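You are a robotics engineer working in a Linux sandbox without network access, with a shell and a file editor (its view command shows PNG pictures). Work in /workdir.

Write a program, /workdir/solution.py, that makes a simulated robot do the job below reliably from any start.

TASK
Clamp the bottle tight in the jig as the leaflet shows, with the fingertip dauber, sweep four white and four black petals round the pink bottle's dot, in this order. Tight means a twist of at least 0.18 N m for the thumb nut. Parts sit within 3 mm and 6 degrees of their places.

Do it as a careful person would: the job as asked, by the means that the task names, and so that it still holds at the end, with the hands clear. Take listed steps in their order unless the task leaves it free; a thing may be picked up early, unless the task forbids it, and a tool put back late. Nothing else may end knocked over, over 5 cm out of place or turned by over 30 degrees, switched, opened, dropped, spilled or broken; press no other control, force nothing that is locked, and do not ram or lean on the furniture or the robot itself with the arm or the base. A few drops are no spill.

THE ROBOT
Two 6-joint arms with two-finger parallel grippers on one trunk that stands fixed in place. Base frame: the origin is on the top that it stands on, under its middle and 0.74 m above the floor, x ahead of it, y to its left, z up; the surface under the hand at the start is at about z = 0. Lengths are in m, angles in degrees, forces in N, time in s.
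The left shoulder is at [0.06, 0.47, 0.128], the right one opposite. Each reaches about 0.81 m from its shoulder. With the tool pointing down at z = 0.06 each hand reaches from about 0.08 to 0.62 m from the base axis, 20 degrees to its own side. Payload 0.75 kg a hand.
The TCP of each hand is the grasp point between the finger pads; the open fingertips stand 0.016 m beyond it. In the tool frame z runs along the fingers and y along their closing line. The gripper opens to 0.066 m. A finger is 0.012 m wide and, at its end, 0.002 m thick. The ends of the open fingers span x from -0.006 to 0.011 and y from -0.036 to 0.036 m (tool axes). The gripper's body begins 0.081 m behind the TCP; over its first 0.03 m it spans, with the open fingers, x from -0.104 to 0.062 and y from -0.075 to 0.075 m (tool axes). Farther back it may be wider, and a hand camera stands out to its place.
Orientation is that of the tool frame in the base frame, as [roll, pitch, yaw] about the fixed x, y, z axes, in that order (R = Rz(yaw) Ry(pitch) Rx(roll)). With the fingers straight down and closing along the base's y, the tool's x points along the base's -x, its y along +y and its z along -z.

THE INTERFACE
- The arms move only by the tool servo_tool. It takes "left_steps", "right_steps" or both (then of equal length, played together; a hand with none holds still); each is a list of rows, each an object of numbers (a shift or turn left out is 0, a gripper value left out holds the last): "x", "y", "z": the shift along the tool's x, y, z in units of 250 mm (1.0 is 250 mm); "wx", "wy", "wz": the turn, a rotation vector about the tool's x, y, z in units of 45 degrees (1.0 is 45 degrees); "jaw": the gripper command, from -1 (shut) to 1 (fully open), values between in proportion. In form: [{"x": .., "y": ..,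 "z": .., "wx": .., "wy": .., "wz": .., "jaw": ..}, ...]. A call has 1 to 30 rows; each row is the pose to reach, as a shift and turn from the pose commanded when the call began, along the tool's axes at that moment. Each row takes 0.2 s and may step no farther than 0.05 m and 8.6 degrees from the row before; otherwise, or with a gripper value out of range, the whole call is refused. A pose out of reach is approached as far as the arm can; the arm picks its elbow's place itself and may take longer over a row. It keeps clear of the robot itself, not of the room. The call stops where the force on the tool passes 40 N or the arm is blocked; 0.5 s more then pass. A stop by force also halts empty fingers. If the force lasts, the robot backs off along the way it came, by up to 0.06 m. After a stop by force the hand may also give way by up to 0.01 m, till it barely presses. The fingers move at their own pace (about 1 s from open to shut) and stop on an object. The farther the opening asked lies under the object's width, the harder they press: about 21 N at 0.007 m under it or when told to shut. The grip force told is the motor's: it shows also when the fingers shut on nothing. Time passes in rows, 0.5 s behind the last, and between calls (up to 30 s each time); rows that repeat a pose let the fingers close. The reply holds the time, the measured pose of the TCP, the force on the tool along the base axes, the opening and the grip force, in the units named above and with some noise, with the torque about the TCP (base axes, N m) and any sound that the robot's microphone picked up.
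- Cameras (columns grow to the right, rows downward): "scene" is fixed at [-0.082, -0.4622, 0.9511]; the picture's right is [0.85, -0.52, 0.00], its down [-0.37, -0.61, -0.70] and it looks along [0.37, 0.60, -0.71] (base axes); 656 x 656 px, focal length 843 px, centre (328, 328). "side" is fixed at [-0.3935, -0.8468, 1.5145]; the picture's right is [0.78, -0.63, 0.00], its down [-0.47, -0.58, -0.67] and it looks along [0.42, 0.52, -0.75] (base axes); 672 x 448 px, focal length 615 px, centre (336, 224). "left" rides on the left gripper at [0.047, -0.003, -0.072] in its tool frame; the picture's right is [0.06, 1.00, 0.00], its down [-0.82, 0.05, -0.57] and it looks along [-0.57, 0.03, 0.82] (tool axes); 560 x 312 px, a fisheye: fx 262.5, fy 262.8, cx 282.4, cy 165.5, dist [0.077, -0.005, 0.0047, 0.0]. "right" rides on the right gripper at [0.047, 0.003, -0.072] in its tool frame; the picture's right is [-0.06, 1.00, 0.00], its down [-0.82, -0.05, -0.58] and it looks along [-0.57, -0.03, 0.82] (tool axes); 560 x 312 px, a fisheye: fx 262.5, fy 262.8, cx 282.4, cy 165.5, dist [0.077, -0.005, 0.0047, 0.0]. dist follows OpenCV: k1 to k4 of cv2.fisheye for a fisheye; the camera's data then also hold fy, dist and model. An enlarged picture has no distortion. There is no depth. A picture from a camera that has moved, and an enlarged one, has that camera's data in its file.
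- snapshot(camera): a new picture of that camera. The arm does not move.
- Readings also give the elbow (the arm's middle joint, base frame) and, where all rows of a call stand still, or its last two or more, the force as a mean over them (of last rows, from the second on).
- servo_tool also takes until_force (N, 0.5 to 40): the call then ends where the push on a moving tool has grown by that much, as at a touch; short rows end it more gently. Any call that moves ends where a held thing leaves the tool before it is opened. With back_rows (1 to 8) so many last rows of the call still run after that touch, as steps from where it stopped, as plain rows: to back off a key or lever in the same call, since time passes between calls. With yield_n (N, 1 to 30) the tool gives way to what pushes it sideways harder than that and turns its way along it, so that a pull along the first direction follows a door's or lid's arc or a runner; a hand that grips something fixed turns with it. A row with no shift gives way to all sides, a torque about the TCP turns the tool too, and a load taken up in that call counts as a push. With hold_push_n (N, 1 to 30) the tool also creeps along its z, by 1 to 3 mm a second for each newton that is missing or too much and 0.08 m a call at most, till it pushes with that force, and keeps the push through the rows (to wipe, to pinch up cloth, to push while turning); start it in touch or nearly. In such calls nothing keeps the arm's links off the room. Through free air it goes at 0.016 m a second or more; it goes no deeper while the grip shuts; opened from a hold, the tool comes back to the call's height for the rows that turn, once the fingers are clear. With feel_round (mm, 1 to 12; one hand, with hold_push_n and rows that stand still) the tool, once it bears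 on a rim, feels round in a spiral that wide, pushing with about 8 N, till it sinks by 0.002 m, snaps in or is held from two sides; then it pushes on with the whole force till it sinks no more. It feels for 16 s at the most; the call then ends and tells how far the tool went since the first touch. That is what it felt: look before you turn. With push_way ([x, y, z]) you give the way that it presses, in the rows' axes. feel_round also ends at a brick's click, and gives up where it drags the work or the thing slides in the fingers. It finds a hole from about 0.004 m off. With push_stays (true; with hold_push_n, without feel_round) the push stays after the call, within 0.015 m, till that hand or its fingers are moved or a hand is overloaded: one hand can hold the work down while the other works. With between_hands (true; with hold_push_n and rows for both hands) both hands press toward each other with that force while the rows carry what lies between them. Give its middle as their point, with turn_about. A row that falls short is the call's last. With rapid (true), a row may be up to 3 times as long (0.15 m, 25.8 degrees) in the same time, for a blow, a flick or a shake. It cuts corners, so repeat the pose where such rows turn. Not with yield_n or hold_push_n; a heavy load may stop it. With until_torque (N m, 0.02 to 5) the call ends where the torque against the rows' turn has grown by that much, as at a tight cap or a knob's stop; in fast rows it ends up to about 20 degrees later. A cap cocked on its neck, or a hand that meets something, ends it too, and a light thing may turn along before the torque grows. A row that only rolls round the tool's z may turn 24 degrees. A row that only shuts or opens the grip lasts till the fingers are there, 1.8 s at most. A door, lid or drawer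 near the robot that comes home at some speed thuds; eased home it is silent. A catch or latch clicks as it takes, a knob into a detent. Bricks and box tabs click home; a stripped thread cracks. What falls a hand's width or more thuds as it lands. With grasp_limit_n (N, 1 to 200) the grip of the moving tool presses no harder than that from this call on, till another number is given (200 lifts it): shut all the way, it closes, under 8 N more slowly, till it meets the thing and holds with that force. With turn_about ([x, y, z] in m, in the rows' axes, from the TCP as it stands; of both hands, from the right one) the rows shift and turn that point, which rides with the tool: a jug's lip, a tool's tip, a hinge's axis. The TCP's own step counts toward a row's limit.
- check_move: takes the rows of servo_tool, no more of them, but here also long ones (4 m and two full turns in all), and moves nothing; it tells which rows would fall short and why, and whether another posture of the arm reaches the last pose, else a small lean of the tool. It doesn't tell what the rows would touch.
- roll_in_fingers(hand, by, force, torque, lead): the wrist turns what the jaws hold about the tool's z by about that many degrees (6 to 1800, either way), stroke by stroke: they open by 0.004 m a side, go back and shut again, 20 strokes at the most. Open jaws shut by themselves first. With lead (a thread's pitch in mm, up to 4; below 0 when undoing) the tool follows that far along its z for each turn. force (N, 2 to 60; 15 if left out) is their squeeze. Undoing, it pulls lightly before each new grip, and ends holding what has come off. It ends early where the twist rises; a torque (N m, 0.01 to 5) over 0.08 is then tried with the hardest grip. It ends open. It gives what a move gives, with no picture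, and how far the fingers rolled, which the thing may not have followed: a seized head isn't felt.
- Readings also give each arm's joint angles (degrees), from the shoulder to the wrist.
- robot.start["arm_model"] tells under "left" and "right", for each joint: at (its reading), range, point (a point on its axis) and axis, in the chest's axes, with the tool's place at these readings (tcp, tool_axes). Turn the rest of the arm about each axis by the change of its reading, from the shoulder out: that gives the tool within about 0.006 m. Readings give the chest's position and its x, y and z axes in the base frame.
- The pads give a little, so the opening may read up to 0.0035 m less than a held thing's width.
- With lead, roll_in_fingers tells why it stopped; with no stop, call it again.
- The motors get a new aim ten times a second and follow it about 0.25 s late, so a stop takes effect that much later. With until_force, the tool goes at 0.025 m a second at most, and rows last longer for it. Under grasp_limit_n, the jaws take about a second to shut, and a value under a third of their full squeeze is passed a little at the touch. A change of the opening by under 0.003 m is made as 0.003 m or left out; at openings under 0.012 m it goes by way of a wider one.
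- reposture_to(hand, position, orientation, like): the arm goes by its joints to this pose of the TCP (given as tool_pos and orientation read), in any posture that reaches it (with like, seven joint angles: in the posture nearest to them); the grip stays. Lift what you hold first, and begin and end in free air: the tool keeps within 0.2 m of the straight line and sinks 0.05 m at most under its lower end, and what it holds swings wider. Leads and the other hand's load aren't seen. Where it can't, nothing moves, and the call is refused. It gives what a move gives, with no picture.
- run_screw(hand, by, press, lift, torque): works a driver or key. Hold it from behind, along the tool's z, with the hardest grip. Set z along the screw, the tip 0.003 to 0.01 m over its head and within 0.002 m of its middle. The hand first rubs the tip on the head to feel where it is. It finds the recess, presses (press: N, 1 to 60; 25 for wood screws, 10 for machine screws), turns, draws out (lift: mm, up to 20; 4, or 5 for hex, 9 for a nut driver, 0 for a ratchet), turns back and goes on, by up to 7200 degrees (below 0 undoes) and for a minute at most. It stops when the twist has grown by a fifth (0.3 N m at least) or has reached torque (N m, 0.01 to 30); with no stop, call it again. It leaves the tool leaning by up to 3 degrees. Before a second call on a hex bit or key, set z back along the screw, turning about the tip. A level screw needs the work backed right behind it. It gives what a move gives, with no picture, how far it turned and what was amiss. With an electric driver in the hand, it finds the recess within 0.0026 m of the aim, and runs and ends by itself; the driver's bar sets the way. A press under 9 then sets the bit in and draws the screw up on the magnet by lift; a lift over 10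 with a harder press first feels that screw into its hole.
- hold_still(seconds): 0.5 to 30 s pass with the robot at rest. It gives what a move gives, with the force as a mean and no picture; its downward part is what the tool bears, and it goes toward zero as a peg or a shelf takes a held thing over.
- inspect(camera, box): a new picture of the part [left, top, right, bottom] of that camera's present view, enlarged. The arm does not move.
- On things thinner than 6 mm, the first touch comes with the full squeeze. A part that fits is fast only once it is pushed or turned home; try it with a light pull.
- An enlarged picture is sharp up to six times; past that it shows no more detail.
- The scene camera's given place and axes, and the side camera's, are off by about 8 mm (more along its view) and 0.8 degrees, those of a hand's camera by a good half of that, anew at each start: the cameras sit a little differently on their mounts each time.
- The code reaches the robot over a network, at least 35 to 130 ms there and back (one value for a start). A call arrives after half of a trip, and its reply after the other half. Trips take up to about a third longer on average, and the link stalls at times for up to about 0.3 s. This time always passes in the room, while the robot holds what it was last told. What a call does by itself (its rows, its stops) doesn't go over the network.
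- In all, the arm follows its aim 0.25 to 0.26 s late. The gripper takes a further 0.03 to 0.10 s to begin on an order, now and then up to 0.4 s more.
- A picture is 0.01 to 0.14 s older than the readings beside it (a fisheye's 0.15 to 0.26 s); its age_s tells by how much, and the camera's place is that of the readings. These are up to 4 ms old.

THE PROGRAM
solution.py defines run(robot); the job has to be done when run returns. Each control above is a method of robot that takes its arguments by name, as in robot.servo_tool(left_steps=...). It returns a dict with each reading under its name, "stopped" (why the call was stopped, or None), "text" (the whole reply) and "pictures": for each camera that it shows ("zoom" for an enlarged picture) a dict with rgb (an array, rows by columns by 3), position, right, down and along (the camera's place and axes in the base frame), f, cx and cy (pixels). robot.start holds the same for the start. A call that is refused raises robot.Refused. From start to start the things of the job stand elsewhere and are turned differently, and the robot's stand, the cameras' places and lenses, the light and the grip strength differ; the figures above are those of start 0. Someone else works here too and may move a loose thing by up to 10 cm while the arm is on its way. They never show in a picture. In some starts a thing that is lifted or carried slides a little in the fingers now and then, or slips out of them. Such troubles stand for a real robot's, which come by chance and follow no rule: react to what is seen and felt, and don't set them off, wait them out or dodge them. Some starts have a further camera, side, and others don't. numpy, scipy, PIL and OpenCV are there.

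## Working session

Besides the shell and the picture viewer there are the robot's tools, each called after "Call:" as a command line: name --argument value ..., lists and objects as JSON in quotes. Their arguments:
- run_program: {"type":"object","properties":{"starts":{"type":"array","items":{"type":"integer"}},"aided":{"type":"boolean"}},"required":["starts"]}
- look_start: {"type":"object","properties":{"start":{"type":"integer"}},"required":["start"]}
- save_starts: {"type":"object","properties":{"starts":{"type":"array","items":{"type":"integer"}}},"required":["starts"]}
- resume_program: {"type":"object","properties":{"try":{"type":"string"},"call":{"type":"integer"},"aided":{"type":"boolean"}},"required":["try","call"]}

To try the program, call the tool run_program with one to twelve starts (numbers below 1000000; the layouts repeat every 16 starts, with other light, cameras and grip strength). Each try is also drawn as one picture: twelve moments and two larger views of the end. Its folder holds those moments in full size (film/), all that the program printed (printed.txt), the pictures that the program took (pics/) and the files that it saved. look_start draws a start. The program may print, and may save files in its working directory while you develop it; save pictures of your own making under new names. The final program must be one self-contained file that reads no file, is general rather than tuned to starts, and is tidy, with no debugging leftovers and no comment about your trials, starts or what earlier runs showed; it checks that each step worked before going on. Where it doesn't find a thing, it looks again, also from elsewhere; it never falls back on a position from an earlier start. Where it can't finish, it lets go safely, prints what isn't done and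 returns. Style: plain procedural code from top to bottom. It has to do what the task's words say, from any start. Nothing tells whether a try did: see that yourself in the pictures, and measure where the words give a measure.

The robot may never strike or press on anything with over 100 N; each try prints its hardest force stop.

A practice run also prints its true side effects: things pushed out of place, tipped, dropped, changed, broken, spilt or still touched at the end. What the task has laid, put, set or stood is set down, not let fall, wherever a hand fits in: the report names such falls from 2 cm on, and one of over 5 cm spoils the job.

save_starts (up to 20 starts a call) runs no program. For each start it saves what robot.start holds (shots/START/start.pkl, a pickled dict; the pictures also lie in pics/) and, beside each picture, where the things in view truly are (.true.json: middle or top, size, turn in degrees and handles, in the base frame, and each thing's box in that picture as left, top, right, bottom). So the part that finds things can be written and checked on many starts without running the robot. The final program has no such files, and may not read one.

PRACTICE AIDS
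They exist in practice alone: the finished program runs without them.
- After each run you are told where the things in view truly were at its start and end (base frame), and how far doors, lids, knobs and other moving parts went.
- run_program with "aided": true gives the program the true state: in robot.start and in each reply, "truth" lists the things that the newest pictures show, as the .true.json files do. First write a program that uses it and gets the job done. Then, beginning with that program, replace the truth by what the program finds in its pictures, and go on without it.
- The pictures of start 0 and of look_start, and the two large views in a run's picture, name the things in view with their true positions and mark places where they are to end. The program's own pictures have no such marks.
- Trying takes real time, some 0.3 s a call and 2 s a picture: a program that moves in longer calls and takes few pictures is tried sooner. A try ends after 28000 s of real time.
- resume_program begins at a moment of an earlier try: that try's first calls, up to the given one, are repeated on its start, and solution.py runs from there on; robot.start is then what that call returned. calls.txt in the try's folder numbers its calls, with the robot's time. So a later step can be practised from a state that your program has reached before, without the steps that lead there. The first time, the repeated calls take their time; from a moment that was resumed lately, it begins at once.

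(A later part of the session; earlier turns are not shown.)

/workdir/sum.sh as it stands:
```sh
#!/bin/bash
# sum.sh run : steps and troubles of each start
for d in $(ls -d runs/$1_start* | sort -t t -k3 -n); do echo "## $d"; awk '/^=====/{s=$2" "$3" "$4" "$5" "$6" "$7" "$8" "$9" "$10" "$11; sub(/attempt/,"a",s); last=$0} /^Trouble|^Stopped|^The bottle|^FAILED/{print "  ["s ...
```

Call:
run_program --starts '[0,1,2,3,4,5,6,7,8,9,10,11]' --aided true

```text
start 0: the program ran to its end; ended at 1818 s after 1493 calls; force stops 1, the hardest at 59 N; side effects: none; picture: runs/041_start0/film.png
truly, at the start (base frame, m): bottle saddle middle [0.499, 0.213, 0.023], turned 6.0 degrees; end stop middle [0.43, 0.485, 0.043], turned -90.0 degrees; bottle saddle middle [0.304, 0.399, 0.023], turned 152.0 degrees; end stop middle [0.43, 0.385, 0.043], turned -90.0 degrees; neck rest middle [0.177, 0.31, 0.037], turned -140.0 degrees; clamp bar middle [0.203, 0.471, 0.007], turned 158.0 degrees; pink bottle middle [0.43, 0.1, 0.04], turned 0.0 degrees; thumb nut middle [0.361, 0.246, 0.009], turned -58.0 degrees; thumb nut middle [0.463, 0.581, 0.009], turned -14.0 degrees; fingertip dauber middle [0.432, -0.125, 0.05], turned -90.0 degrees; drying rack middle [0.28, -0.285, 0.014], turned -90.0 degrees; resin palette middle [0.445, -0.273, 0.008], turned 82.0 degrees; drying rack leaflet middle [0.624, -0.335, 0.133], turned -90.0 degrees
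truly, at the end (base frame, m): bottle saddle middle [0.275, 0.095, 0.029], turned -90.0 degrees; end stop middle [0.275, -0.046, 0.045], turned -90.0 degrees; bottle saddle middle [0.275, 0.005, 0.029], turned 90.0 degrees; end stop middle [0.275, 0.264, 0.045], turned -90.0 degrees; neck rest middle [0.274, 0.2, 0.055], turned -91.0 degrees; clamp bar middle [0.276, 0.201, 0.099], turned -90.0 degrees; pink bottle middle [0.275, 0.111, 0.073], turned 0.0 degrees; thumb nut middle [0.239, 0.2, 0.115], turned -108.0 degrees; thumb nut middle [0.311, 0.2, 0.115], turned 18.0 degrees; fingertip dauber middle [0.431, -0.123, 0.05], turned -91.0 degrees; drying rack middle [0.28, -0.285, 0.014], turned -90.0 degrees; resin palette middle [0.447, -0.271, 0.008], turned 82.0 degrees; drying rack leaflet middle [0.624, -0.335, 0.133], turned -90.0 degrees

start 1: the program ran to its end; ended at 1680 s after 1107 calls; force stops 1, the hardest at 40 N; side effects: none; picture: runs/041_start1/film.png
truly, at the start (base frame, m): bottle saddle middle [0.369, 0.304, 0.023], turned 68.0 degrees; end stop middle [0.43, 0.485, 0.043], turned -90.0 degrees; bottle saddle middle [0.31, 0.461, 0.023], turned -38.0 degrees; end stop middle [0.43, 0.385, 0.043], turned -90.0 degrees; neck rest middle [0.462, 0.56, 0.037], turned -70.0 degrees; clamp bar middle [0.126, 0.354, 0.007], turned 116.0 degrees; pink bottle middle [0.43, 0.1, 0.04], turned 0.0 degrees; thumb nut middle [0.347, 0.161, 0.009], turned 160.0 degrees; thumb nut middle [0.326, 0.555, 0.009], turned -57.0 degrees; fingertip dauber middle [0.432, -0.125, 0.05], turned -90.0 degrees; drying rack middle [0.28, -0.285, 0.014], turned -90.0 degrees; resin palette middle [0.461, -0.279, 0.008], turned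 85.0 degrees; drying rack leaflet middle [0.624, -0.335, 0.133], turned -90.0 degrees
truly, at the end (base frame, m): bottle saddle middle [0.275, 0.005, 0.029], turned 90.0 degrees; end stop middle [0.275, -0.044, 0.045], turned -90.0 degrees; bottle saddle middle [0.275, 0.095, 0.029], turned -90.0 degrees; end stop middle [0.275, 0.264, 0.045], turned -90.0 degrees; neck rest middle [0.276, 0.199, 0.055], turned -90.0 degrees; clamp bar middle [0.275, 0.199, 0.099], turned -90.0 degrees; pink bottle middle [0.275, 0.11, 0.073], turned 0.0 degrees; thumb nut middle [0.391, 0.155, 0.011], turned 0.0 degrees; thumb nut middle [0.239, 0.2, 0.115], turned -113.0 degrees; fingertip dauber middle [0.432, -0.125, 0.05], turned -90.0 degrees; drying rack middle [0.28, -0.285, 0.014], turned -90.0 degrees; resin palette middle [0.461, -0.279, 0.008], turned 85.0 degrees; drying rack leaflet middle [0.624, -0.335, 0.133], turned -90.0 degrees

start 2: the program ran to its end; ended at 793 s after 631 calls; force stops 9, the hardest at 53 N; side effects: jig bar is still touched; picture: runs/041_start2/film.png
truly, at the start (base frame, m): bottle saddle middle [0.284, 0.468, 0.023], turned 129.0 degrees; end stop middle [0.43, 0.485, 0.043], turned -90.0 degrees; bottle saddle middle [0.357, 0.154, 0.023], turned 157.0 degrees; end stop middle [0.43, 0.385, 0.043], turned -90.0 degrees; neck rest middle [0.202, 0.376, 0.037], turned 78.0 degrees; clamp bar middle [0.388, 0.556, 0.007], turned -24.0 degrees; pink bottle middle [0.43, 0.1, 0.04], turned 0.0 degrees; thumb nut middle [0.339, 0.364, 0.009], turned 77.0 degrees; thumb nut middle [0.318, 0.53, 0.009], turned -18.0 degrees; fingertip dauber middle [0.432, -0.125, 0.05], turned -90.0 degrees; drying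 rack middle [0.28, -0.285, 0.014], turned -90.0 degrees; resin palette middle [0.442, -0.254, 0.008], turned 99.0 degrees; drying rack leaflet middle [0.624, -0.335, 0.133], turned -90.0 degrees
truly, at the end (base frame, m): bottle saddle middle [0.275, 0.005, 0.029], turned 90.0 degrees; end stop middle [0.275, -0.045, 0.045], turned -90.0 degrees; bottle saddle middle [0.275, 0.095, 0.029], turned 90.0 degrees; end stop middle [0.275, 0.264, 0.045], turned -90.0 degrees; neck rest middle [0.275, 0.2, 0.055], turned 90.0 degrees; clamp bar middle [0.111, 0.114, 0.022], turned 4.0 degrees; pink bottle middle [0.275, 0.107, 0.073], turned 0.0 degrees; thumb nut middle [0.339, 0.364, 0.009], turned 77.0 degrees; thumb nut middle [0.318, 0.53, 0.009], turned -18.0 degrees; fingertip dauber middle [0.432, -0.125, 0.05], turned -90.0 degrees; drying rack middle [0.28, -0.285, 0.014], turned -90.0 degrees; resin palette middle [0.442, -0.254, 0.008], turned 99.0 degrees; drying rack leaflet middle [0.624, -0.335, 0.133], turned -90.0 degrees

start 3: the program ran to its end; ended at 493 s after 328 calls; force stops 1, the hardest at 46 N; side effects: none; picture: runs/041_start3/film.png
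truly, at the start (base frame, m): bottle saddle middle [0.354, 0.31, 0.023], turned -164.0 degrees; end stop middle [0.43, 0.485, 0.043], turned -90.0 degrees; bottle saddle middle [0.395, 0.562, 0.023], turned 116.0 degrees; end stop middle [0.43, 0.385, 0.043], turned -90.0 degrees; neck rest middle [0.314, 0.436, 0.037], turned -29.0 degrees; clamp bar middle [0.291, 0.521, 0.007], turned 86.0 degrees; pink bottle middle [0.43, 0.1, 0.04], turned 0.0 degrees; thumb nut middle [0.157, 0.269, 0.009], turned -81.0 degrees; thumb nut middle [0.168, 0.352, 0.009], turned 146.0 degrees; fingertip dauber middle [0.432, -0.125, 0.05], turned -90.0 degrees; drying rack middle [0.28, -0.285, 0.014], turned -90.0 degrees; resin palette middle [0.42, -0.23, 0.008], turned 93.0 degrees; drying rack leaflet middle [0.624, -0.335, 0.133], turned -90.0 degrees
truly, at the end (base frame, m): bottle saddle middle [0.275, 0.005, 0.029], turned -90.0 degrees; end stop middle [0.275, -0.044, 0.045], turned -90.0 degrees; bottle saddle middle [0.275, 0.095, 0.029], turned 90.0 degrees; end stop middle [0.092, 0.204, 0.039], turned -173.0 degrees; neck rest middle [0.314, 0.436, 0.037], turned -29.0 degrees; clamp bar middle [0.291, 0.521, 0.007], turned 86.0 degrees; pink bottle middle [0.43, 0.1, 0.04], turned 0.0 degrees; thumb nut middle [0.157, 0.269, 0.009], turned -81.0 degrees; thumb nut middle [0.168, 0.352, 0.009], turned 146.0 degrees; fingertip dauber middle [0.432, -0.125, 0.05], turned -90.0 degrees; drying rack middle [0.28, -0.285, 0.014], turned -90.0 degrees; resin palette middle [0.42, -0.23, 0.008], turned 93.0 degrees; drying rack leaflet middle [0.624, -0.335, 0.133], turned -90.0 degrees

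start 4: the program ran to its end; ended at 1084 s after 882 calls; force stops 9, the hardest at 50 N; side effects: jig bar is still touched; picture: runs/041_start4/film.png
truly, at the start (base frame, m): bottle saddle middle [0.3, 0.547, 0.023], turned 85.0 degrees; end stop middle [0.43, 0.485, 0.043], turned -90.0 degrees; bottle saddle middle [0.339, 0.398, 0.023], turned -89.0 degrees; end stop middle [0.43, 0.385, 0.043], turned -90.0 degrees; neck rest middle [0.199, 0.275, 0.037], turned -33.0 degrees; clamp bar middle [0.213, 0.516, 0.007], turned 153.0 degrees; pink bottle middle [0.43, 0.1, 0.04], turned 0.0 degrees; thumb nut middle [0.337, 0.442, 0.009], turned -75.0 degrees; thumb nut middle [0.153, 0.356, 0.009], turned -85.0 degrees; fingertip dauber middle [0.432, -0.125, 0.05], turned -90.0 degrees; drying rack middle [0.28, -0.285, 0.014], turned -90.0 degrees; resin palette middle [0.426, -0.295, 0.008], turned 81.0 degrees; drying rack leaflet middle [0.624, -0.335, 0.133], turned -90.0 degrees
truly, at the end (base frame, m): bottle saddle middle [0.275, 0.095, 0.029], turned -90.0 degrees; end stop middle [0.275, -0.045, 0.045], turned -90.0 degrees; bottle saddle middle [0.275, 0.005, 0.029], turned -90.0 degrees; end stop middle [0.275, 0.264, 0.045], turned -90.0 degrees; neck rest middle [0.276, 0.199, 0.055], turned 90.0 degrees; clamp bar middle [0.102, 0.137, 0.019], turned -175.0 degrees; pink bottle middle [0.275, 0.108, 0.073], turned 0.0 degrees; thumb nut middle [0.337, 0.442, 0.009], turned -75.0 degrees; thumb nut middle [0.153, 0.356, 0.009], turned -85.0 degrees; fingertip dauber middle [0.432, -0.125, 0.05], turned -90.0 degrees; drying rack middle [0.28, -0.285, 0.014], turned -90.0 degrees; resin palette middle [0.426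, -0.295, 0.008], turned 81.0 degrees; drying rack leaflet middle [0.624, -0.335, 0.133], turned -90.0 degrees

start 5: the program ran to its end; ended at 1710 s after 1338 calls; force stops 1, the hardest at 40 N; side effects: none; picture: runs/041_start5/film.png
truly, at the start (base frame, m): bottle saddle middle [0.105, 0.258, 0.023], turned 15.0 degrees; end stop middle [0.43, 0.485, 0.043], turned -90.0 degrees; bottle saddle middle [0.44, 0.57, 0.023], turned -126.0 degrees; end stop middle [0.43, 0.385, 0.043], turned -90.0 degrees; neck rest middle [0.283, 0.346, 0.037], turned 71.0 degrees; clamp bar middle [0.232, 0.46, 0.007], turned -83.0 degrees; pink bottle middle [0.43, 0.1, 0.04], turned 0.0 degrees; thumb nut middle [0.358, 0.274, 0.009], turned -19.0 degrees; thumb nut middle [0.234, 0.58, 0.009], turned -96.0 degrees; fingertip dauber middle [0.432, -0.125, 0.05], turned -90.0 degrees; drying rack middle [0.28, -0.285, 0.014], turned -90.0 degrees; drying rack leaflet middle [0.624, -0.335, 0.133], turned -90.0 degrees; resin palette middle [0.442, -0.235, 0.008], turned 77.0 degrees
truly, at the end (base frame, m): bottle saddle middle [0.275, 0.005, 0.029], turned 90.0 degrees; end stop middle [0.275, -0.045, 0.045], turned -90.0 degrees; bottle saddle middle [0.275, 0.095, 0.029], turned -90.0 degrees; end stop middle [0.275, 0.264, 0.045], turned -90.0 degrees; neck rest middle [0.276, 0.199, 0.055], turned 90.0 degrees; clamp bar middle [0.276, 0.2, 0.099], turned -90.0 degrees; pink bottle middle [0.275, 0.111, 0.073], turned 0.0 degrees; thumb nut middle [0.239, 0.2, 0.115], turned -76.0 degrees; thumb nut middle [0.311, 0.2, 0.115], turned -88.0 degrees; fingertip dauber middle [0.472, -0.119, 0.008], turned 1.0 degrees; drying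 rack middle [0.28, -0.285, 0.014], turned -90.0 degrees; drying rack leaflet middle [0.624, -0.335, 0.133], turned -90.0 degrees; resin palette middle [0.445, -0.233, 0.008], turned 78.0 degrees

start 6: the program ran to its end; ended at 1708 s after 1394 calls; force stops 0; side effects: none; picture: runs/041_start6/film.png
truly, at the start (base frame, m): bottle saddle middle [0.435, 0.574, 0.023], turned -80.0 degrees; end stop middle [0.43, 0.485, 0.043], turned -90.0 degrees; bottle saddle middle [0.305, 0.396, 0.023], turned 165.0 degrees; end stop middle [0.43, 0.385, 0.043], turned -90.0 degrees; neck rest middle [0.223, 0.45, 0.037], turned -35.0 degrees; clamp bar middle [0.325, 0.564, 0.007], turned -82.0 degrees; pink bottle middle [0.43, 0.1, 0.04], turned 0.0 degrees; thumb nut middle [0.295, 0.502, 0.009], turned 156.0 degrees; thumb nut middle [0.109, 0.269, 0.009], turned 45.0 degrees; fingertip dauber middle [0.432, -0.125, 0.05], turned -90.0 degrees; drying rack middle [0.28, -0.285, 0.014], turned -90.0 degrees; jig leaflet middle [0.626, 0.13, 0.133], turned -88.0 degrees; drying rack leaflet middle [0.624, -0.335, 0.133], turned -90.0 degrees; resin palette middle [0.456, -0.229, 0.008], turned 98.0 degrees
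truly, at the end (base frame, m): bottle saddle middle [0.275, 0.095, 0.029], turned -90.0 degrees; end stop middle [0.275, -0.045, 0.045], turned -90.0 degrees; bottle saddle middle [0.275, 0.005, 0.029], turned 90.0 degrees; end stop middle [0.275, 0.264, 0.045], turned -90.0 degrees; neck rest middle [0.276, 0.2, 0.055], turned 90.0 degrees; clamp bar middle [0.276, 0.2, 0.099], turned -90.0 degrees; pink bottle middle [0.275, 0.112, 0.073], turned 0.0 degrees; thumb nut middle [0.239, 0.2, 0.115], turned 75.0 degrees; thumb nut middle [0.311, 0.2, 0.115], turned 34.0 degrees; fingertip dauber middle [0.431, -0.123, 0.05], turned -92.0 degrees; drying rack middle [0.28, -0.285, 0.014], turned -90.0 degrees; jig leaflet middle [0.626, 0.13, 0.133], turned -88.0 degrees; drying rack leaflet middle [0.624, -0.335, 0.133], turned -90.0 degrees; resin palette middle [0.459, -0.226, 0.008], turned 99.0 degrees

start 7: the program ran to its end; ended at 2058 s after 1676 calls; force stops 4, the hardest at 45 N; side effects: none; picture: runs/041_start7/film.png
truly, at the start (base frame, m): bottle saddle middle [0.32, 0.441, 0.023], turned 58.0 degrees; end stop middle [0.43, 0.485, 0.043], turned -90.0 degrees; bottle saddle middle [0.219, 0.518, 0.023], turned 6.0 degrees; end stop middle [0.43, 0.385, 0.043], turned -90.0 degrees; neck rest middle [0.122, 0.347, 0.037], turned 133.0 degrees; clamp bar middle [0.502, 0.534, 0.007], turned -178.0 degrees; pink bottle middle [0.43, 0.1, 0.04], turned 0.0 degrees; thumb nut middle [0.22, 0.357, 0.009], turned -105.0 degrees; thumb nut middle [0.167, 0.181, 0.009], turned 65.0 degrees; fingertip dauber middle [0.432, -0.125, 0.05], turned -90.0 degrees; drying rack middle [0.28, -0.285, 0.014], turned -90.0 degrees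; drying rack leaflet middle [0.624, -0.335, 0.133], turned -90.0 degrees; resin palette middle [0.462, -0.232, 0.008], turned 90.0 degrees
truly, at the end (base frame, m): bottle saddle middle [0.275, 0.005, 0.029], turned 90.0 degrees; end stop middle [0.275, -0.044, 0.045], turned -90.0 degrees; bottle saddle middle [0.275, 0.094, 0.029], turned -90.0 degrees; end stop middle [0.275, 0.264, 0.045], turned 90.0 degrees; neck rest middle [0.275, 0.2, 0.055], turned 90.0 degrees; clamp bar middle [0.274, 0.2, 0.099], turned -90.0 degrees; pink bottle middle [0.275, 0.109, 0.073], turned 0.0 degrees; thumb nut middle [0.239, 0.2, 0.115], turned -138.0 degrees; thumb nut middle [0.311, 0.2, 0.115], turned -168.0 degrees; fingertip dauber middle [0.477, -0.254, 0.11], turned -93.0 degrees; resin palette middle [0.462, -0.232, 0.008], turned 91.0 degrees; drying rack leaflet middle [0.628, -0.334, 0.133], turned -91.0 degrees; drying rack middle [0.28, -0.285, 0.014], turned -90.0 degrees; jig leaflet middle [0.632, 0.143, 0.133], turned -90.0 degrees

start 8: the program ran to its end; ended at 1966 s after 1498 calls; force stops 0; side effects: none; picture: runs/041_start8/film.png
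truly, at the start (base frame, m): bottle saddle middle [0.156, 0.187, 0.023], turned -94.0 degrees; end stop middle [0.43, 0.485, 0.043], turned -90.0 degrees; bottle saddle middle [0.477, 0.555, 0.023], turned -106.0 degrees; end stop middle [0.43, 0.385, 0.043], turned -90.0 degrees; neck rest middle [0.292, 0.385, 0.037], turned -86.0 degrees; clamp bar middle [0.29, 0.554, 0.007], turned -53.0 degrees; pink bottle middle [0.43, 0.1, 0.04], turned 0.0 degrees; thumb nut middle [0.078, 0.33, 0.009], turned -169.0 degrees; thumb nut middle [0.351, 0.058, 0.009], turned -117.0 degrees; fingertip dauber middle [0.432, -0.125, 0.05], turned -90.0 degrees; drying rack middle [0.28, -0.285, 0.014], turned -90.0 degrees; resin palette middle [0.429, -0.293, 0.008], turned 75.0 degrees; drying rack leaflet middle [0.624, -0.335, 0.133], turned -90.0 degrees; jig leaflet middle [0.609, 0.132, 0.133], turned -89.0 degrees
truly, at the end (base frame, m): bottle saddle middle [0.275, 0.005, 0.029], turned -90.0 degrees; end stop middle [0.275, -0.044, 0.045], turned -90.0 degrees; bottle saddle middle [0.275, 0.095, 0.029], turned 90.0 degrees; end stop middle [0.275, 0.264, 0.045], turned -90.0 degrees; neck rest middle [0.276, 0.2, 0.055], turned -90.0 degrees; clamp bar middle [0.275, 0.2, 0.099], turned 90.0 degrees; pink bottle middle [0.275, 0.11, 0.073], turned 0.0 degrees; thumb nut middle [0.311, 0.2, 0.115], turned -149.0 degrees; thumb nut middle [0.239, 0.2, 0.115], turned -46.0 degrees; fingertip dauber middle [0.431, -0.126, 0.05], turned -92.0 degrees; drying rack middle [0.28, -0.285, 0.014], turned -90.0 degrees; resin palette middle [0.433, -0.288, 0.008], turned 74.0 degrees; drying rack leaflet middle [0.624, -0.335, 0.133], turned -90.0 degrees; jig leaflet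 middle [0.609, 0.132, 0.133], turned -89.0 degrees

start 9: the program ran to its end; ended at 679 s after 495 calls; force stops 1, the hardest at 42 N; side effects: jig rest is still touched; picture: runs/041_start9/film.png
truly, at the start (base frame, m): bottle saddle middle [0.424, 0.276, 0.023], turned 97.0 degrees; end stop middle [0.43, 0.485, 0.043], turned -90.0 degrees; bottle saddle middle [0.43, 0.335, 0.027], turned -90.0 degrees; end stop middle [0.43, 0.385, 0.043], turned -90.0 degrees; neck rest middle [0.331, 0.392, 0.037], turned 45.0 degrees; clamp bar middle [0.242, 0.548, 0.007], turned 87.0 degrees; pink bottle middle [0.43, 0.1, 0.04], turned 0.0 degrees; thumb nut middle [0.142, 0.25, 0.009], turned 7.0 degrees; thumb nut middle [0.314, 0.491, 0.009], turned 43.0 degrees; fingertip dauber middle [0.432, -0.125, 0.05], turned -90.0 degrees; drying rack middle [0.28, -0.285, 0.014], turned -90.0 degrees; resin palette middle [0.437, -0.267, 0.008], turned 56.0 degrees; drying rack leaflet middle [0.624, -0.335, 0.133], turned -90.0 degrees; jig leaflet middle [0.607, 0.113, 0.133], turned -90.0 degrees
truly, at the end (base frame, m): bottle saddle middle [0.275, 0.005, 0.029], turned 90.0 degrees; end stop middle [0.275, -0.044, 0.045], turned -90.0 degrees; bottle saddle middle [0.275, 0.095, 0.029], turned -90.0 degrees; end stop middle [0.275, 0.264, 0.045], turned -90.0 degrees; neck rest middle [0.275, 0.2, 0.055], turned 91.0 degrees; clamp bar middle [0.242, 0.548, 0.007], turned 87.0 degrees; pink bottle middle [0.43, 0.1, 0.04], turned 0.0 degrees; thumb nut middle [0.142, 0.25, 0.009], turned 7.0 degrees; thumb nut middle [0.314, 0.491, 0.009], turned 43.0 degrees; fingertip dauber middle [0.432, -0.125, 0.05], turned -90.0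 degrees; drying rack middle [0.28, -0.285, 0.014], turned -90.0 degrees; jig leaflet middle [0.607, 0.113, 0.133], turned -90.0 degrees; resin palette middle [0.437, -0.267, 0.008], turned 56.0 degrees; drying rack leaflet middle [0.624, -0.335, 0.133], turned -90.0 degrees

start 10: the program ran to its end; ended at 572 s after 426 calls; force stops 1, the hardest at 42 N; side effects: jig stop1 is still touched; picture: runs/041_start10/film.png
truly, at the start (base frame, m): bottle saddle middle [0.312, 0.414, 0.023], turned 21.0 degrees; end stop middle [0.43, 0.485, 0.043], turned -90.0 degrees; bottle saddle middle [0.146, 0.332, 0.023], turned -2.0 degrees; end stop middle [0.43, 0.385, 0.043], turned -90.0 degrees; neck rest middle [0.37, 0.556, 0.037], turned -18.0 degrees; clamp bar middle [0.455, 0.57, 0.007], turned -131.0 degrees; pink bottle middle [0.43, 0.1, 0.04], turned 0.0 degrees; thumb nut middle [0.243, 0.563, 0.009], turned 66.0 degrees; thumb nut middle [0.3, 0.337, 0.009], turned 48.0 degrees; fingertip dauber middle [0.432, -0.125, 0.05], turned -90.0 degrees; drying rack middle [0.28, -0.285, 0.014], turned -90.0 degrees; resin palette middle [0.433, -0.262, 0.008], turned 104.0 degrees; drying rack leaflet middle [0.624, -0.335, 0.133], turned -90.0 degrees; jig leaflet middle [0.61, 0.108, 0.133], turned -93.0 degrees
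truly, at the end (base frame, m): bottle saddle middle [0.275, 0.005, 0.029], turned 90.0 degrees; end stop middle [0.275, -0.044, 0.045], turned -90.0 degrees; bottle saddle middle [0.275, 0.095, 0.029], turned 90.0 degrees; end stop middle [0.278, 0.267, 0.057], turned -83.0 degrees; neck rest middle [0.37, 0.556, 0.037], turned -18.0 degrees; clamp bar middle [0.455, 0.57, 0.007], turned -131.0 degrees; pink bottle middle [0.43, 0.1, 0.04], turned 0.0 degrees; thumb nut middle [0.243, 0.563, 0.009], turned 66.0 degrees; thumb nut middle [0.3, 0.337, 0.009], turned 48.0 degrees; fingertip dauber middle [0.432, -0.125, 0.05], turned -90.0 degrees; drying rack middle [0.28, -0.285, 0.014], turned -90.0 degrees; jig leaflet middle [0.61, 0.108, 0.133], turned -93.0 degrees; resin palette middle [0.433, -0.262, 0.008], turned 104.0 degrees; drying rack leaflet middle [0.624, -0.335, 0.133], turned -90.0 degrees

start 11: the program ran to its end; ended at 1736 s after 1445 calls; force stops 0; side effects: none; picture: runs/041_start11/film.png
truly, at the start (base frame, m): bottle saddle middle [0.509, 0.554, 0.023], turned -126.0 degrees; end stop middle [0.43, 0.485, 0.043], turned -90.0 degrees; bottle saddle middle [0.276, 0.453, 0.023], turned 148.0 degrees; end stop middle [0.43, 0.385, 0.043], turned -90.0 degrees; neck rest middle [0.33, 0.314, 0.037], turned 25.0 degrees; clamp bar middle [0.08, 0.225, 0.007], turned -15.0 degrees; pink bottle middle [0.43, 0.1, 0.04], turned 0.0 degrees; thumb nut middle [0.418, 0.275, 0.009], turned 76.0 degrees; thumb nut middle [0.212, 0.525, 0.009], turned 169.0 degrees; fingertip dauber middle [0.432, -0.125, 0.05], turned -90.0 degrees; drying rack middle [0.28, -0.285, 0.014], turned -90.0 degrees; resin palette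 middle [0.447, -0.266, 0.008], turned 112.0 degrees; drying rack leaflet middle [0.624, -0.335, 0.133], turned -90.0 degrees
truly, at the end (base frame, m): bottle saddle middle [0.275, 0.095, 0.029], turned 90.0 degrees; end stop middle [0.275, -0.046, 0.045], turned -90.0 degrees; bottle saddle middle [0.275, 0.005, 0.029], turned 90.0 degrees; end stop middle [0.275, 0.264, 0.045], turned -90.0 degrees; neck rest middle [0.275, 0.2, 0.055], turned 90.0 degrees; clamp bar middle [0.274, 0.2, 0.099], turned 90.0 degrees; pink bottle middle [0.275, 0.111, 0.073], turned 0.0 degrees; thumb nut middle [0.239, 0.2, 0.115], turned 4.0 degrees; thumb nut middle [0.311, 0.2, 0.115], turned 84.0 degrees; fingertip dauber middle [0.431, -0.124, 0.05], turned -91.0 degrees; drying rack middle [0.28, -0.285, 0.014], turned -90.0 degrees; resin palette middle [0.448, -0.265, 0.008], turned 113.0 degrees; drying rack leaflet middle [0.624, -0.335, 0.133], turned -90.0 degrees
```

```bash
cd /workdir; ./sum.sh 041
```

```text
## runs/041_start0
  [10 fit_part end stop (0, 154, 6.0) 12 a 0] Trouble: the left arm stopped in row 1 (left hand): the force on the tool passed its limit at 59 N (the readings are from after the stop)
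  [17 fit_part thumb nut (36, 90, 113) 10 a 0] Trouble: the thumb nut does not sit right
  [32 go_home a 0 call 1492 t 1811.9  ] The bottle is clamped and the petals are painted.
  ===== END call 1493 t 1817.6
## runs/041_start1
  [10 fit_part end stop (0, 154, 6.0) 12 a 0] Trouble: the left arm stopped in row 1 (left hand): the force on the tool passed its limit at 40 N (the readings are from after the stop)
  [17 fit_part thumb nut (36, 90, 113) 10 a 0] Trouble: the left arm stopped in row 5 (left hand): the held thing left the tool
  [18 fit_part thumb nut (36, 90, 113) 10 a 1] Trouble: the thumb nut is not seen in its place
  [19 fit_part thumb nut (36, 90, 113) 10 a 2] Trouble: there is no room to take the thumb nut
  [20 fit_part thumb nut (36, 90, 113) 10 a 3] Trouble: there is no room to take the thumb nut
  [21 fit_part thumb nut (36, 90, 113) 10 a 4] Trouble: there is no room to take the thumb nut
  [22 fit_part thumb nut (36, 90, 113) 10 a 5] Trouble: there is no room to take the thumb nut
  [22 fit_part thumb nut (36, 90, 113) 10 a 5] Stopped: there is no room to take the thumb nut. Not done: thumb nuts, white petals, black petals, dauber back in its block.
  ===== END call 1107 t 1679.7
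## runs/041_start2
  [13 fit_part clamp bar (0, 90, 92) 31 a 0] Trouble: the left arm stopped in row 2 (left hand): the force on the tool passed its limit at 40 N (the readings are from after the stop)
  [13 fit_part clamp bar (0, 90, 92) 31 a 0] Trouble: the left arm stopped in row 4 (left hand): the force on the tool passed its limit at 45 N (the readings are from after the stop)
  [13 fit_part clamp bar (0, 90, 92) 31 a 0] Trouble: the left arm stopped in row 4 (left hand): the force on the tool passed its limit at 45 N (the readings are from after the stop)
  [13 fit_part clamp bar (0, 90, 92) 31 a 0] Trouble: the left arm stopped in row 4 (left hand): the force on the tool passed its limit at 46 N (the readings are from after the stop)
  [13 fit_part clamp bar (0, 90, 92) 31 a 0] Trouble: the left arm stopped in row 4 (left hand): the force on the tool passed its limit at 44 N (the readings are from after the stop)
  [13 fit_part clamp bar (0, 90, 92) 31 a 0] Trouble: the left arm stopped in row 4 (left hand): the force on the tool passed its limit at 45 N (the readings are from after the stop)
  [13 fit_part clamp bar (0, 90, 92) 31 a 0] Stopped: the left arm stopped in row 4 (left hand): the force on the tool passed its limit at 45 N (the readings are from after the stop). Not done: clamp 
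  [13 fit_part clamp bar (0, 90, 92) 31 a 0] Trouble: the left arm stopped in row 3 (left hand): the force on the tool passed its limit at 50 N (the readings are from after the stop)
  [13 fit_part clamp bar (0, 90, 92) 31 a 0] Trouble: the left arm stopped in row 4 (left hand): the force on the tool passed its limit at 53 N (the readings are from after the stop)
  [13 fit_part clamp bar (0, 90, 92) 31 a 0] Trouble: the left arm stopped in row 1 (left hand): the force on the tool passed its limit at 40 N (the readings are from after the stop)
  ===== END call 631 t 793.4
## runs/041_start3
  [10 fit_part end stop (0, 154, 6.0) 12 a 0] Trouble: the left arm stopped in row 1 (left hand): the force on the tool passed its limit at 46 N (the readings are from after the stop)
  [10 fit_part end stop (0, 154, 6.0) 12 a 0] Trouble: the end stop has slipped in the fingers
  [10 fit_part end stop (0, 154, 6.0) 12 a 0] Trouble: the end stop has slipped in the fingers
  [10 fit_part end stop (0, 154, 6.0) 12 a 0] Trouble: the end stop has slipped in the fingers
  [10 fit_part end stop (0, 154, 6.0) 12 a 0] Trouble: the end stop has slipped in the fingers
  [10 fit_part end stop (0, 154, 6.0) 12 a 0] Trouble: the end stop has slipped in the fingers
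  [10 fit_part end stop (0, 154, 6.0) 12 a 0] Stopped: the end stop has slipped in the fingers. Not done: end stops, neck rest, bottle, clamp bar, thumb nuts, white petals, black petals, dauber back i
  ===== END call 328 t 492.5
## runs/041_start4
  [11 fit_part neck rest (0, 90, 18.0) 105 a 0] Trouble: the neck rest does not go into its place
  [14 fit_part clamp bar (0, 90, 92) 31 a 0] Trouble: the left arm stopped in row 1 (left hand): the force on the tool passed its limit at 40 N (the readings are from after the stop)
  [15 fit_part clamp bar (0, 90, 92) 31 a 1] Trouble: the left arm stopped in row 1 (left hand): the force on the tool passed its limit at 44 N (the readings are from after the stop)
  [16 fit_part clamp bar (0, 90, 92) 31 a 2] Trouble: the left arm stopped in row 1 (left hand): the force on the tool passed its limit at 44 N (the readings are from after the stop)
  [17 fit_part clamp bar (0, 90, 92) 31 a 3] Trouble: the left arm stopped in row 1 (left hand): the force on the tool passed its limit at 48 N (the readings are from after the stop)
  [18 fit_part clamp bar (0, 90, 92) 31 a 4] Trouble: the left arm stopped in row 1 (left hand): the force on the tool passed its limit at 50 N (the readings are from after the stop)
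  [19 fit_part clamp bar (0, 90, 92) 31 a 5] Trouble: the left arm stopped in row 1 (left hand): the force on the tool passed its limit at 46 N (the readings are from after the stop)
  [19 fit_part clamp bar (0, 90, 92) 31 a 5] Stopped: the left arm stopped in row 1 (left hand): the force on the tool passed its limit at 46 N (the readings are from after the stop). Not done: clamp 
  [19 fit_part clamp bar (0, 90, 92) 31 a 5] Trouble: the left arm stopped in row 1 (left hand): the force on the tool passed its limit at 45 N (the readings are from after the stop)
  [19 fit_part clamp bar (0, 90, 92) 31 a 5] Trouble: the left arm stopped in row 1 (left hand): the force on the tool passed its limit at 40 N (the readings are from after the stop)
  [19 fit_part clamp bar (0, 90, 92) 31 a 5] Trouble: the left arm stopped in row 1 (left hand): the force on the tool passed its limit at 46 N (the readings are from after the stop)
  ===== END call 882 t 1084.3
## runs/041_start5
  [16 fit_part thumb nut (36, 90, 113) 10 a 0] Trouble: the thumb nut does not sit right
  [26 paint_petal black 13.2 -50 50 a 0 call 1053] Trouble: the right arm stopped in row 1 (right hand): the force on the tool passed its limit at 40 N (the readings are from after the stop)
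  [27 paint_petal black 13.2 -50 50 a 1 call 1113] Trouble: a pose is out of the right arm's reach
  [28 paint_petal black 13.2 -50 50 a 2 call 1144] Trouble: a pose is out of the right arm's reach
  [29 paint_petal black 13.2 -50 50 a 3 call 1177] Trouble: the dauber's tip meets nothing
  [30 paint_petal black 13.2 -50 50 a 4 call 1212] Trouble: a pose is out of the right arm's reach
  [31 paint_petal black 13.2 -50 50 a 5 call 1230] Trouble: the dauber's tip meets nothing
  [31 paint_petal black 13.2 -50 50 a 5 call 1230] Stopped: the dauber's tip meets nothing. Not done: black petals, dauber back in its block.
  [31 paint_petal black 13.2 -50 50 a 5 call 1230] Trouble: the dauber is not seen in its place
  ===== END call 1338 t 1709.5
## runs/041_start6
  [10 fit_part end stop (0, 154, 6.0) 12 a 0] Trouble: the end stop does not sit right
  [31 go_home a 0 call 1393 t 1702.5  ] The bottle is clamped and the petals are painted.
  ===== END call 1394 t 1707.8
## runs/041_start7
  [10 fit_part end stop (0, 154, 6.0) 12 a 0] Trouble: the left arm stopped in row 1 (left hand): the force on the tool passed its limit at 45 N (the readings are from after the stop)
  [11 fit_part end stop (0, 154, 6.0) 12 a 1] Trouble: the left arm stopped in row 1 (left hand): the force on the tool passed its limit at 40 N (the readings are from after the stop)
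  [12 fit_part end stop (0, 154, 6.0) 12 a 2] Trouble: the end stop does not sit right
  [14 fit_part neck rest (0, 90, 18.0) 105 a 0] Trouble: the left arm stopped in row 1 (left hand): the force on the tool passed its limit at 40 N (the readings are from after the stop)
  [17 fit_part clamp bar (0, 90, 92) 31 a 0] Trouble: the clamp bar is not where it was
  [26 paint_petal white 16.3 -5 95 a 0 call 1459] Trouble: the right arm stopped in row 1 (right hand): the force on the tool passed its limit at 40 N (the readings are from after the stop)
  [26 paint_petal white 16.3 -5 95 a 0 call 1459] Trouble: the dauber has slipped in the fingers
  [27 paint_petal white 16.3 -5 95 a 2 call 1537] Trouble: a pose is out of the right arm's reach
  [28 paint_petal white 16.3 -5 95 a 3 call 1572] Trouble: a pose is out of the right arm's reach
  [29 paint_petal white 16.3 -5 95 a 4 call 1606] Trouble: a pose is out of the right arm's reach
  [30 paint_petal white 16.3 -5 95 a 5 call 1637] Trouble: a pose is out of the right arm's reach
  [30 paint_petal white 16.3 -5 95 a 5 call 1637] Stopped: a pose is out of the right arm's reach. Not done: white petals, black petals, dauber back in its block.
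  [30 paint_petal white 16.3 -5 95 a 5 call 1637] Trouble: a pose is out of the right arm's reach
  [30 paint_petal white 16.3 -5 95 a 5 call 1637] Trouble: a pose is out of the right arm's reach
  [30 paint_petal white 16.3 -5 95 a 5 call 1637] Trouble: a pose is out of the right arm's reach
  ===== END call 1676 t 2057.7
## runs/041_start8
  [16 fit_part thumb nut (36, 90, 113) 10 a 0] Trouble: the thumb nut does not sit right
  [26 paint_petal black 13.2 -50 50 a 0 call 1144] Trouble: a black petal does not show on the bottle
  [27 paint_petal black 13.2 -50 50 a 1 call 1196] Trouble: a black petal does not show on the bottle
  [33 go_home a 0 call 1497 t 1960.7  ] The bottle is clamped and the petals are painted.
  ===== END call 1498 t 1966.2
## runs/041_start9
  [11 fit_part neck rest (0, 90, 18.0) 105 a 0] Trouble: the neck rest is not found
  [12 fit_part neck rest (0, 90, 18.0) 105 a 1] Trouble: the left arm stopped in row 1 (left hand): the force on the tool passed its limit at 42 N (the readings are from after the stop)
  [12 fit_part neck rest (0, 90, 18.0) 105 a 1] Trouble: the neck rest has slipped in the fingers
  [12 fit_part neck rest (0, 90, 18.0) 105 a 1] Trouble: the neck rest has slipped in the fingers
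  [12 fit_part neck rest (0, 90, 18.0) 105 a 1] Trouble: the neck rest has slipped in the fingers
  [12 fit_part neck rest (0, 90, 18.0) 105 a 1] Trouble: the neck rest has slipped in the fingers
  [12 fit_part neck rest (0, 90, 18.0) 105 a 1] Stopped: the neck rest has slipped in the fingers. Not done: neck rest, bottle, clamp bar, thumb nuts, white petals, black petals, dauber back in its bl
  [12 fit_part neck rest (0, 90, 18.0) 105 a 1] Trouble: the neck rest has slipped in the fingers
  [12 fit_part neck rest (0, 90, 18.0) 105 a 1] Trouble: the neck rest has slipped in the fingers
  [12 fit_part neck rest (0, 90, 18.0) 105 a 1] Trouble: the neck rest has slipped in the fingers
  ===== END call 495 t 678.7
## runs/041_start10
  [10 fit_part end stop (0, 154, 6.0) 12 a 0] Trouble: the end stop has slipped in the fingers
  [10 fit_part end stop (0, 154, 6.0) 12 a 0] Trouble: the end stop has slipped in the fingers
  [10 fit_part end stop (0, 154, 6.0) 12 a 0] Trouble: the end stop has slipped in the fingers
  [10 fit_part end stop (0, 154, 6.0) 12 a 0] Trouble: the end stop has slipped in the fingers
  [10 fit_part end stop (0, 154, 6.0) 12 a 0] Trouble: the end stop has slipped in the fingers
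  [11 fit_part end stop (0, 154, 6.0) 12 a 5] Trouble: the left arm stopped in row 1 (left hand): the force on the tool passed its limit at 42 N (the readings are from after the stop)
  [11 fit_part end stop (0, 154, 6.0) 12 a 5] Stopped: the left arm stopped in row 1 (left hand): the force on the tool passed its limit at 42 N (the readings are from after the stop). Not done: end s
  [11 fit_part end stop (0, 154, 6.0) 12 a 5] Trouble: the end stop has slipped in the fingers
  [11 fit_part end stop (0, 154, 6.0) 12 a 5] Trouble: the end stop has slipped in the fingers
  [11 fit_part end stop (0, 154, 6.0) 12 a 5] Trouble: the end stop has slipped in the fingers
  ===== END call 426 t 571.6
## runs/041_start11
  [11 fit_part neck rest (0, 90, 18.0) 105 a 0] Trouble: the neck rest does not go into its place
  [31 go_home a 0 call 1444 t 1730.1  ] The bottle is clamped and the petals are painted.
  ===== END call 1445 t 1735.6
```

```bash
cd /workdir; cat step.sh; ./step.sh 041_start0 10 11 | cut -c1-220; ./step.sh 041_start3 10 | cut -c1-220
```

```text
#!/bin/bash
# step.sh rundir from [to] : log of steps
awk -v a=$2 -v b=${3:-$2} '/^=====/{on=($2>=a && $2<=b)} on' runs/$1/log.txt | awk '/^   \[k/{printf " %s",$1;next}{printf "\n%s",$0}' | sed 's/  */ /g; s/stopped in row [0-9]* (\w* hand): //; s/; the commanded pose is now the measured one//' | cut -c1-150; echo

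===== 10 fit_part end stop (0, 154, 6.0) 12 attempt 0 call 260 t 399.2
grasp [ 156.83 276.43 -179.52] 0.6 0 (0, 0, 0)
way with 1 vias; gaps [20. 20. 20.]
end stop match 0.88 of 146 [1.95 1.3 3.62 0.58 0.1 0.04] [k036]
end stop match 0.98 of 121 [ 0.01 0.07 -0.21 0.02 -0.3 -0.31] [k037]
settled [-0.77 -0.3 -0.1 0.08 -0.04 0.29]
closed 11.2 20.6
load match 0.98 of 124 [-1.17 -0.73 0.09 -0.48 1.51 0.28] [k038]
load match 0.99 of 171 [-1.05 0.17 0.6 0.54 -4.94 0.1 ] [k039]
fetched 0.41677571328597623 [ 0.06 -0. -1. ] [-4.03 -0.25 57.92]
way with 3 vias; gaps [ 9.72 20. 14.86 19.91 20. ]
load match 0.99 of 170 [-0.19 -0.04 0.22 0.08 0.34 0.04] [k040]
jig match 0.97 of 315 [ 0.75 -0.02 0.17 0.11 0.1 0.1 ] [k041]
load match 0.99 of 168 [ 1.16 -0.45 -0.91 0.54 0.29 -0.44] [k042]
jig match 0.98 of 231 [ 0.07 0.36 0.02 -0.08 0.04 0.04] [k043]
eased 77 [ 2.38 -0.32 -28.77 0.46 0.67 0.66]
load match 0.75 of 105 [-1.16 -0.07 -2.02 0.16 0.89 -0.29] [k044]
load match 0.74 of 103 [-2.51 0.55 -1.16 -0.73 0.91 0.43] [k045]
jig match 0.98 of 120 [-0.09 -0.58 0.69 0.27 -0.04 0.02] [k046]
seen [ 1.68 0.67 -27.55 0.87 -0.19 0.96]
Trouble: the left arm the force on the tool passed its limit at 59 N (the readings are from after the stop)
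jig match 0.93 of 160 [-0.47 1.23 0.24 0.11 -0.09 -0.12]
jig match 0.97 of 341 [-0.97 -0.6 -0.08 -0.2 0.09 -0.21]
jig match 0.98 of 212 [-0.14 0.01 0.26 0.14 -0.04 0.06]
jig match 0.95 of 241 [-0.37 0.1 -0.48 0.19 0.14 -0.02]
jig match 0.98 of 524 [-0.69 0.12 -0.12 0.16 0.33 0.02]
jig match 0.95 of 301 [-0.46 -0.56 0.02 0.07 0.19 -0.12]
jig match 1.00 of 217 [-0.02 0.24 -0.81 0.12 0.12 -0. ]
jig match 0.93 of 426 [-0.23 0.37 -0.15 0.13 0.23 -0.09]
jig match 1.00 of 76 [ 0.38 -0.3 -0.19 0.19 0.27 0.02]
jig match 1.00 of 110 [-0.26 -0.24 -0.14 0.16 0.08 0.05]
 bottle [445.37 411.63 40. 153.83] peak 0.83 colour 0.44 views 0
 bottle [343.64 400.72 40. 64.95] peak 0.82 colour 0.32 views 0
 bottle [155.12 13.28 40. -90.19] peak 0.82 colour 0.61 views 2
 neck rest [-98.06 200.36 0. -50.47] peak 0.71 colour 0.83 views 4
 clamp bar [ -72.85 361.51 0. -112.35] peak 0.82 colour 0.87 views 3
 thumb nut [188.64 472.09 0. 75.34] peak 0.74 colour 0.49 views 5
 thumb nut [ 86.52 136.28 0. -155.9 ] peak 0.66 colour 0.46 views 5
===== 11 fit_part end stop (0, 154, 6.0) 12 attempt 1 call 393 t 537.5
jig match 0.98 of 372 [ 0.14 0.08 -0.07 0.13 -0.05 0.11]
end stop match 0.91 of 154 [ 0.98 0.24 1.64 0.21 -0.27 0.41] [k047]
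SEATED end stop [ 0.98 0.24 1.64 0.21 -0.27 0.41]


===== 10 fit_part end stop (0, 154, 6.0) 12 attempt 0 call 229 t 376.6
grasp [ 156.92 275.22 -179.86] 0.7 0 (0, 0, 0)
way with 1 vias; gaps [20. 20. 20.]
end stop match 0.90 of 138 [ 2.69 -0.01 -1.11 0.27 -0.07 -0.25] [k034]
end stop match 0.97 of 116 [-0.08 -0.58 0.33 -0.49 -0.02 -0.2 ] [k035]
settled [-0.2 0.55 -0.78 -0.06 -0.19 -0.05]
closed 10.9 21.8
load match 0.91 of 118 [ 0.42 0.21 -0.96 0.59 0.88 -0.12] [k036]
load match 0.98 of 140 [-0.73 0.21 0.27 -0.54 -4.13 0.07] [k037]
fetched 0.45800536704014916 [ 0.05 0. -1. ] [-2.38 -0.23 57.34]
way with 1 vias; gaps [ 7.42 20. 20. ]
load match 0.97 of 140 [-0.39 -0.12 0.38 0.21 -0.81 0.05] [k038]
jig match 0.99 of 258 [-0.4 -0.24 -0.67 -0. -0.27 -0.15] [k039]
load match 0.96 of 139 [ 0.04 0.18 -0.02 -0.4 -0.06 -0.27] [k040]
jig match 1.00 of 204 [-0.39 0.5 0.17 0.31 -0.16 0.09] [k041]
Trouble: the left arm the force on the tool passed its limit at 46 N (the readings are from after the stop)
load match 0.44 of 86 [-1.28 0.09 0.74 -0.32 0.32 0.07] [k042]
load match 0.40 of 78 [ 0.22 -0.06 2.53 -2.56 -9.82 0.36] [k043]
Trouble: the end stop has slipped in the fingers
load match 0.47 of 86 [-1.24 0.11 0.81 -0.4 0.88 0.06] [k044]
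load match 0.47 of 76 [ 1.32 -0.01 2.44 -2.67 -7.48 0.19] [k045]
Trouble: the end stop has slipped in the fingers
load match 0.45 of 88 [-1.27 0.07 -0.11 -0.6 -0. 0.2 ] [k046]
load match 0.43 of 75 [ 1.86 -0.16 1.82 -2.63 -6.72 0.23] [k047]
Trouble: the end stop has slipped in the fingers
load match 0.45 of 88 [-1.2 0.08 0.53 -0.35 0.93 -0. ] [k048]
load match 0.47 of 78 [ -0.23 -0.19 3.44 -1.75 -10.24 0.07] [k049]
Trouble: the end stop has slipped in the fingers
load match 0.53 of 88 [-1.14 0.05 0.19 -0.25 0.45 0.06] [k050]
load match 0.50 of 70 [ 0.5 -0.18 3.41 -2.09 -8.71 0.29] [k051]
Trouble: the end stop has slipped in the fingers
Stopped: the end stop has slipped in the fingers. Not done: end stops, neck rest, bottle, clamp bar, thumb nuts, white petals, black petals, dauber ba
load match 0.54 of 99 [ 2.18 0.39 2.1 0.55 -5.8 1.02] [k052]
load match 0.61 of 97 [ 0.5 -0.77 -12.43 -1.92 5.65 2.66] [k053]
load match 0.61 of 116 [-2.08 -0.48 -1.8 1.41 -5.41 0.14] [k054]
load match 0.75 of 102 [-1.68 -2.07 -3.98 1.27 -5.9 4.69] [k055]
load match 0.78 of 118 [-0.13 0.06 -1.92 -0.01 -0.3 -0.13] [k056]
load match 0.82 of 113 [ 0.3 0.25 -5.54 0.13 0.13 -0.93] [k057]
set aside at [-185.67 94.91 -0. -0. 0. 94.93]
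way with 2 vias; gaps [ 9.81 20. 20. 20. ]
load match 0.82 of 116 [ 0.82 0.2 -1.57 0.58 2.25 -1.49] [k058]
load match 0.86 of 113 [ 1.14 0.28 -4.17 0.58 2.59 -1.79] [k059]
load match 0.83 of 115 [ 0.08 0.29 -1.23 -0.04 0.12 -0.77] [k060]
load match 0.89 of 112 [ 0.18 1.39 -2.61 0.07 0.37 -4.2 ] [k061]
down [-1.05 -0.31 -0.32 -0.17 0.11 0.39]
```

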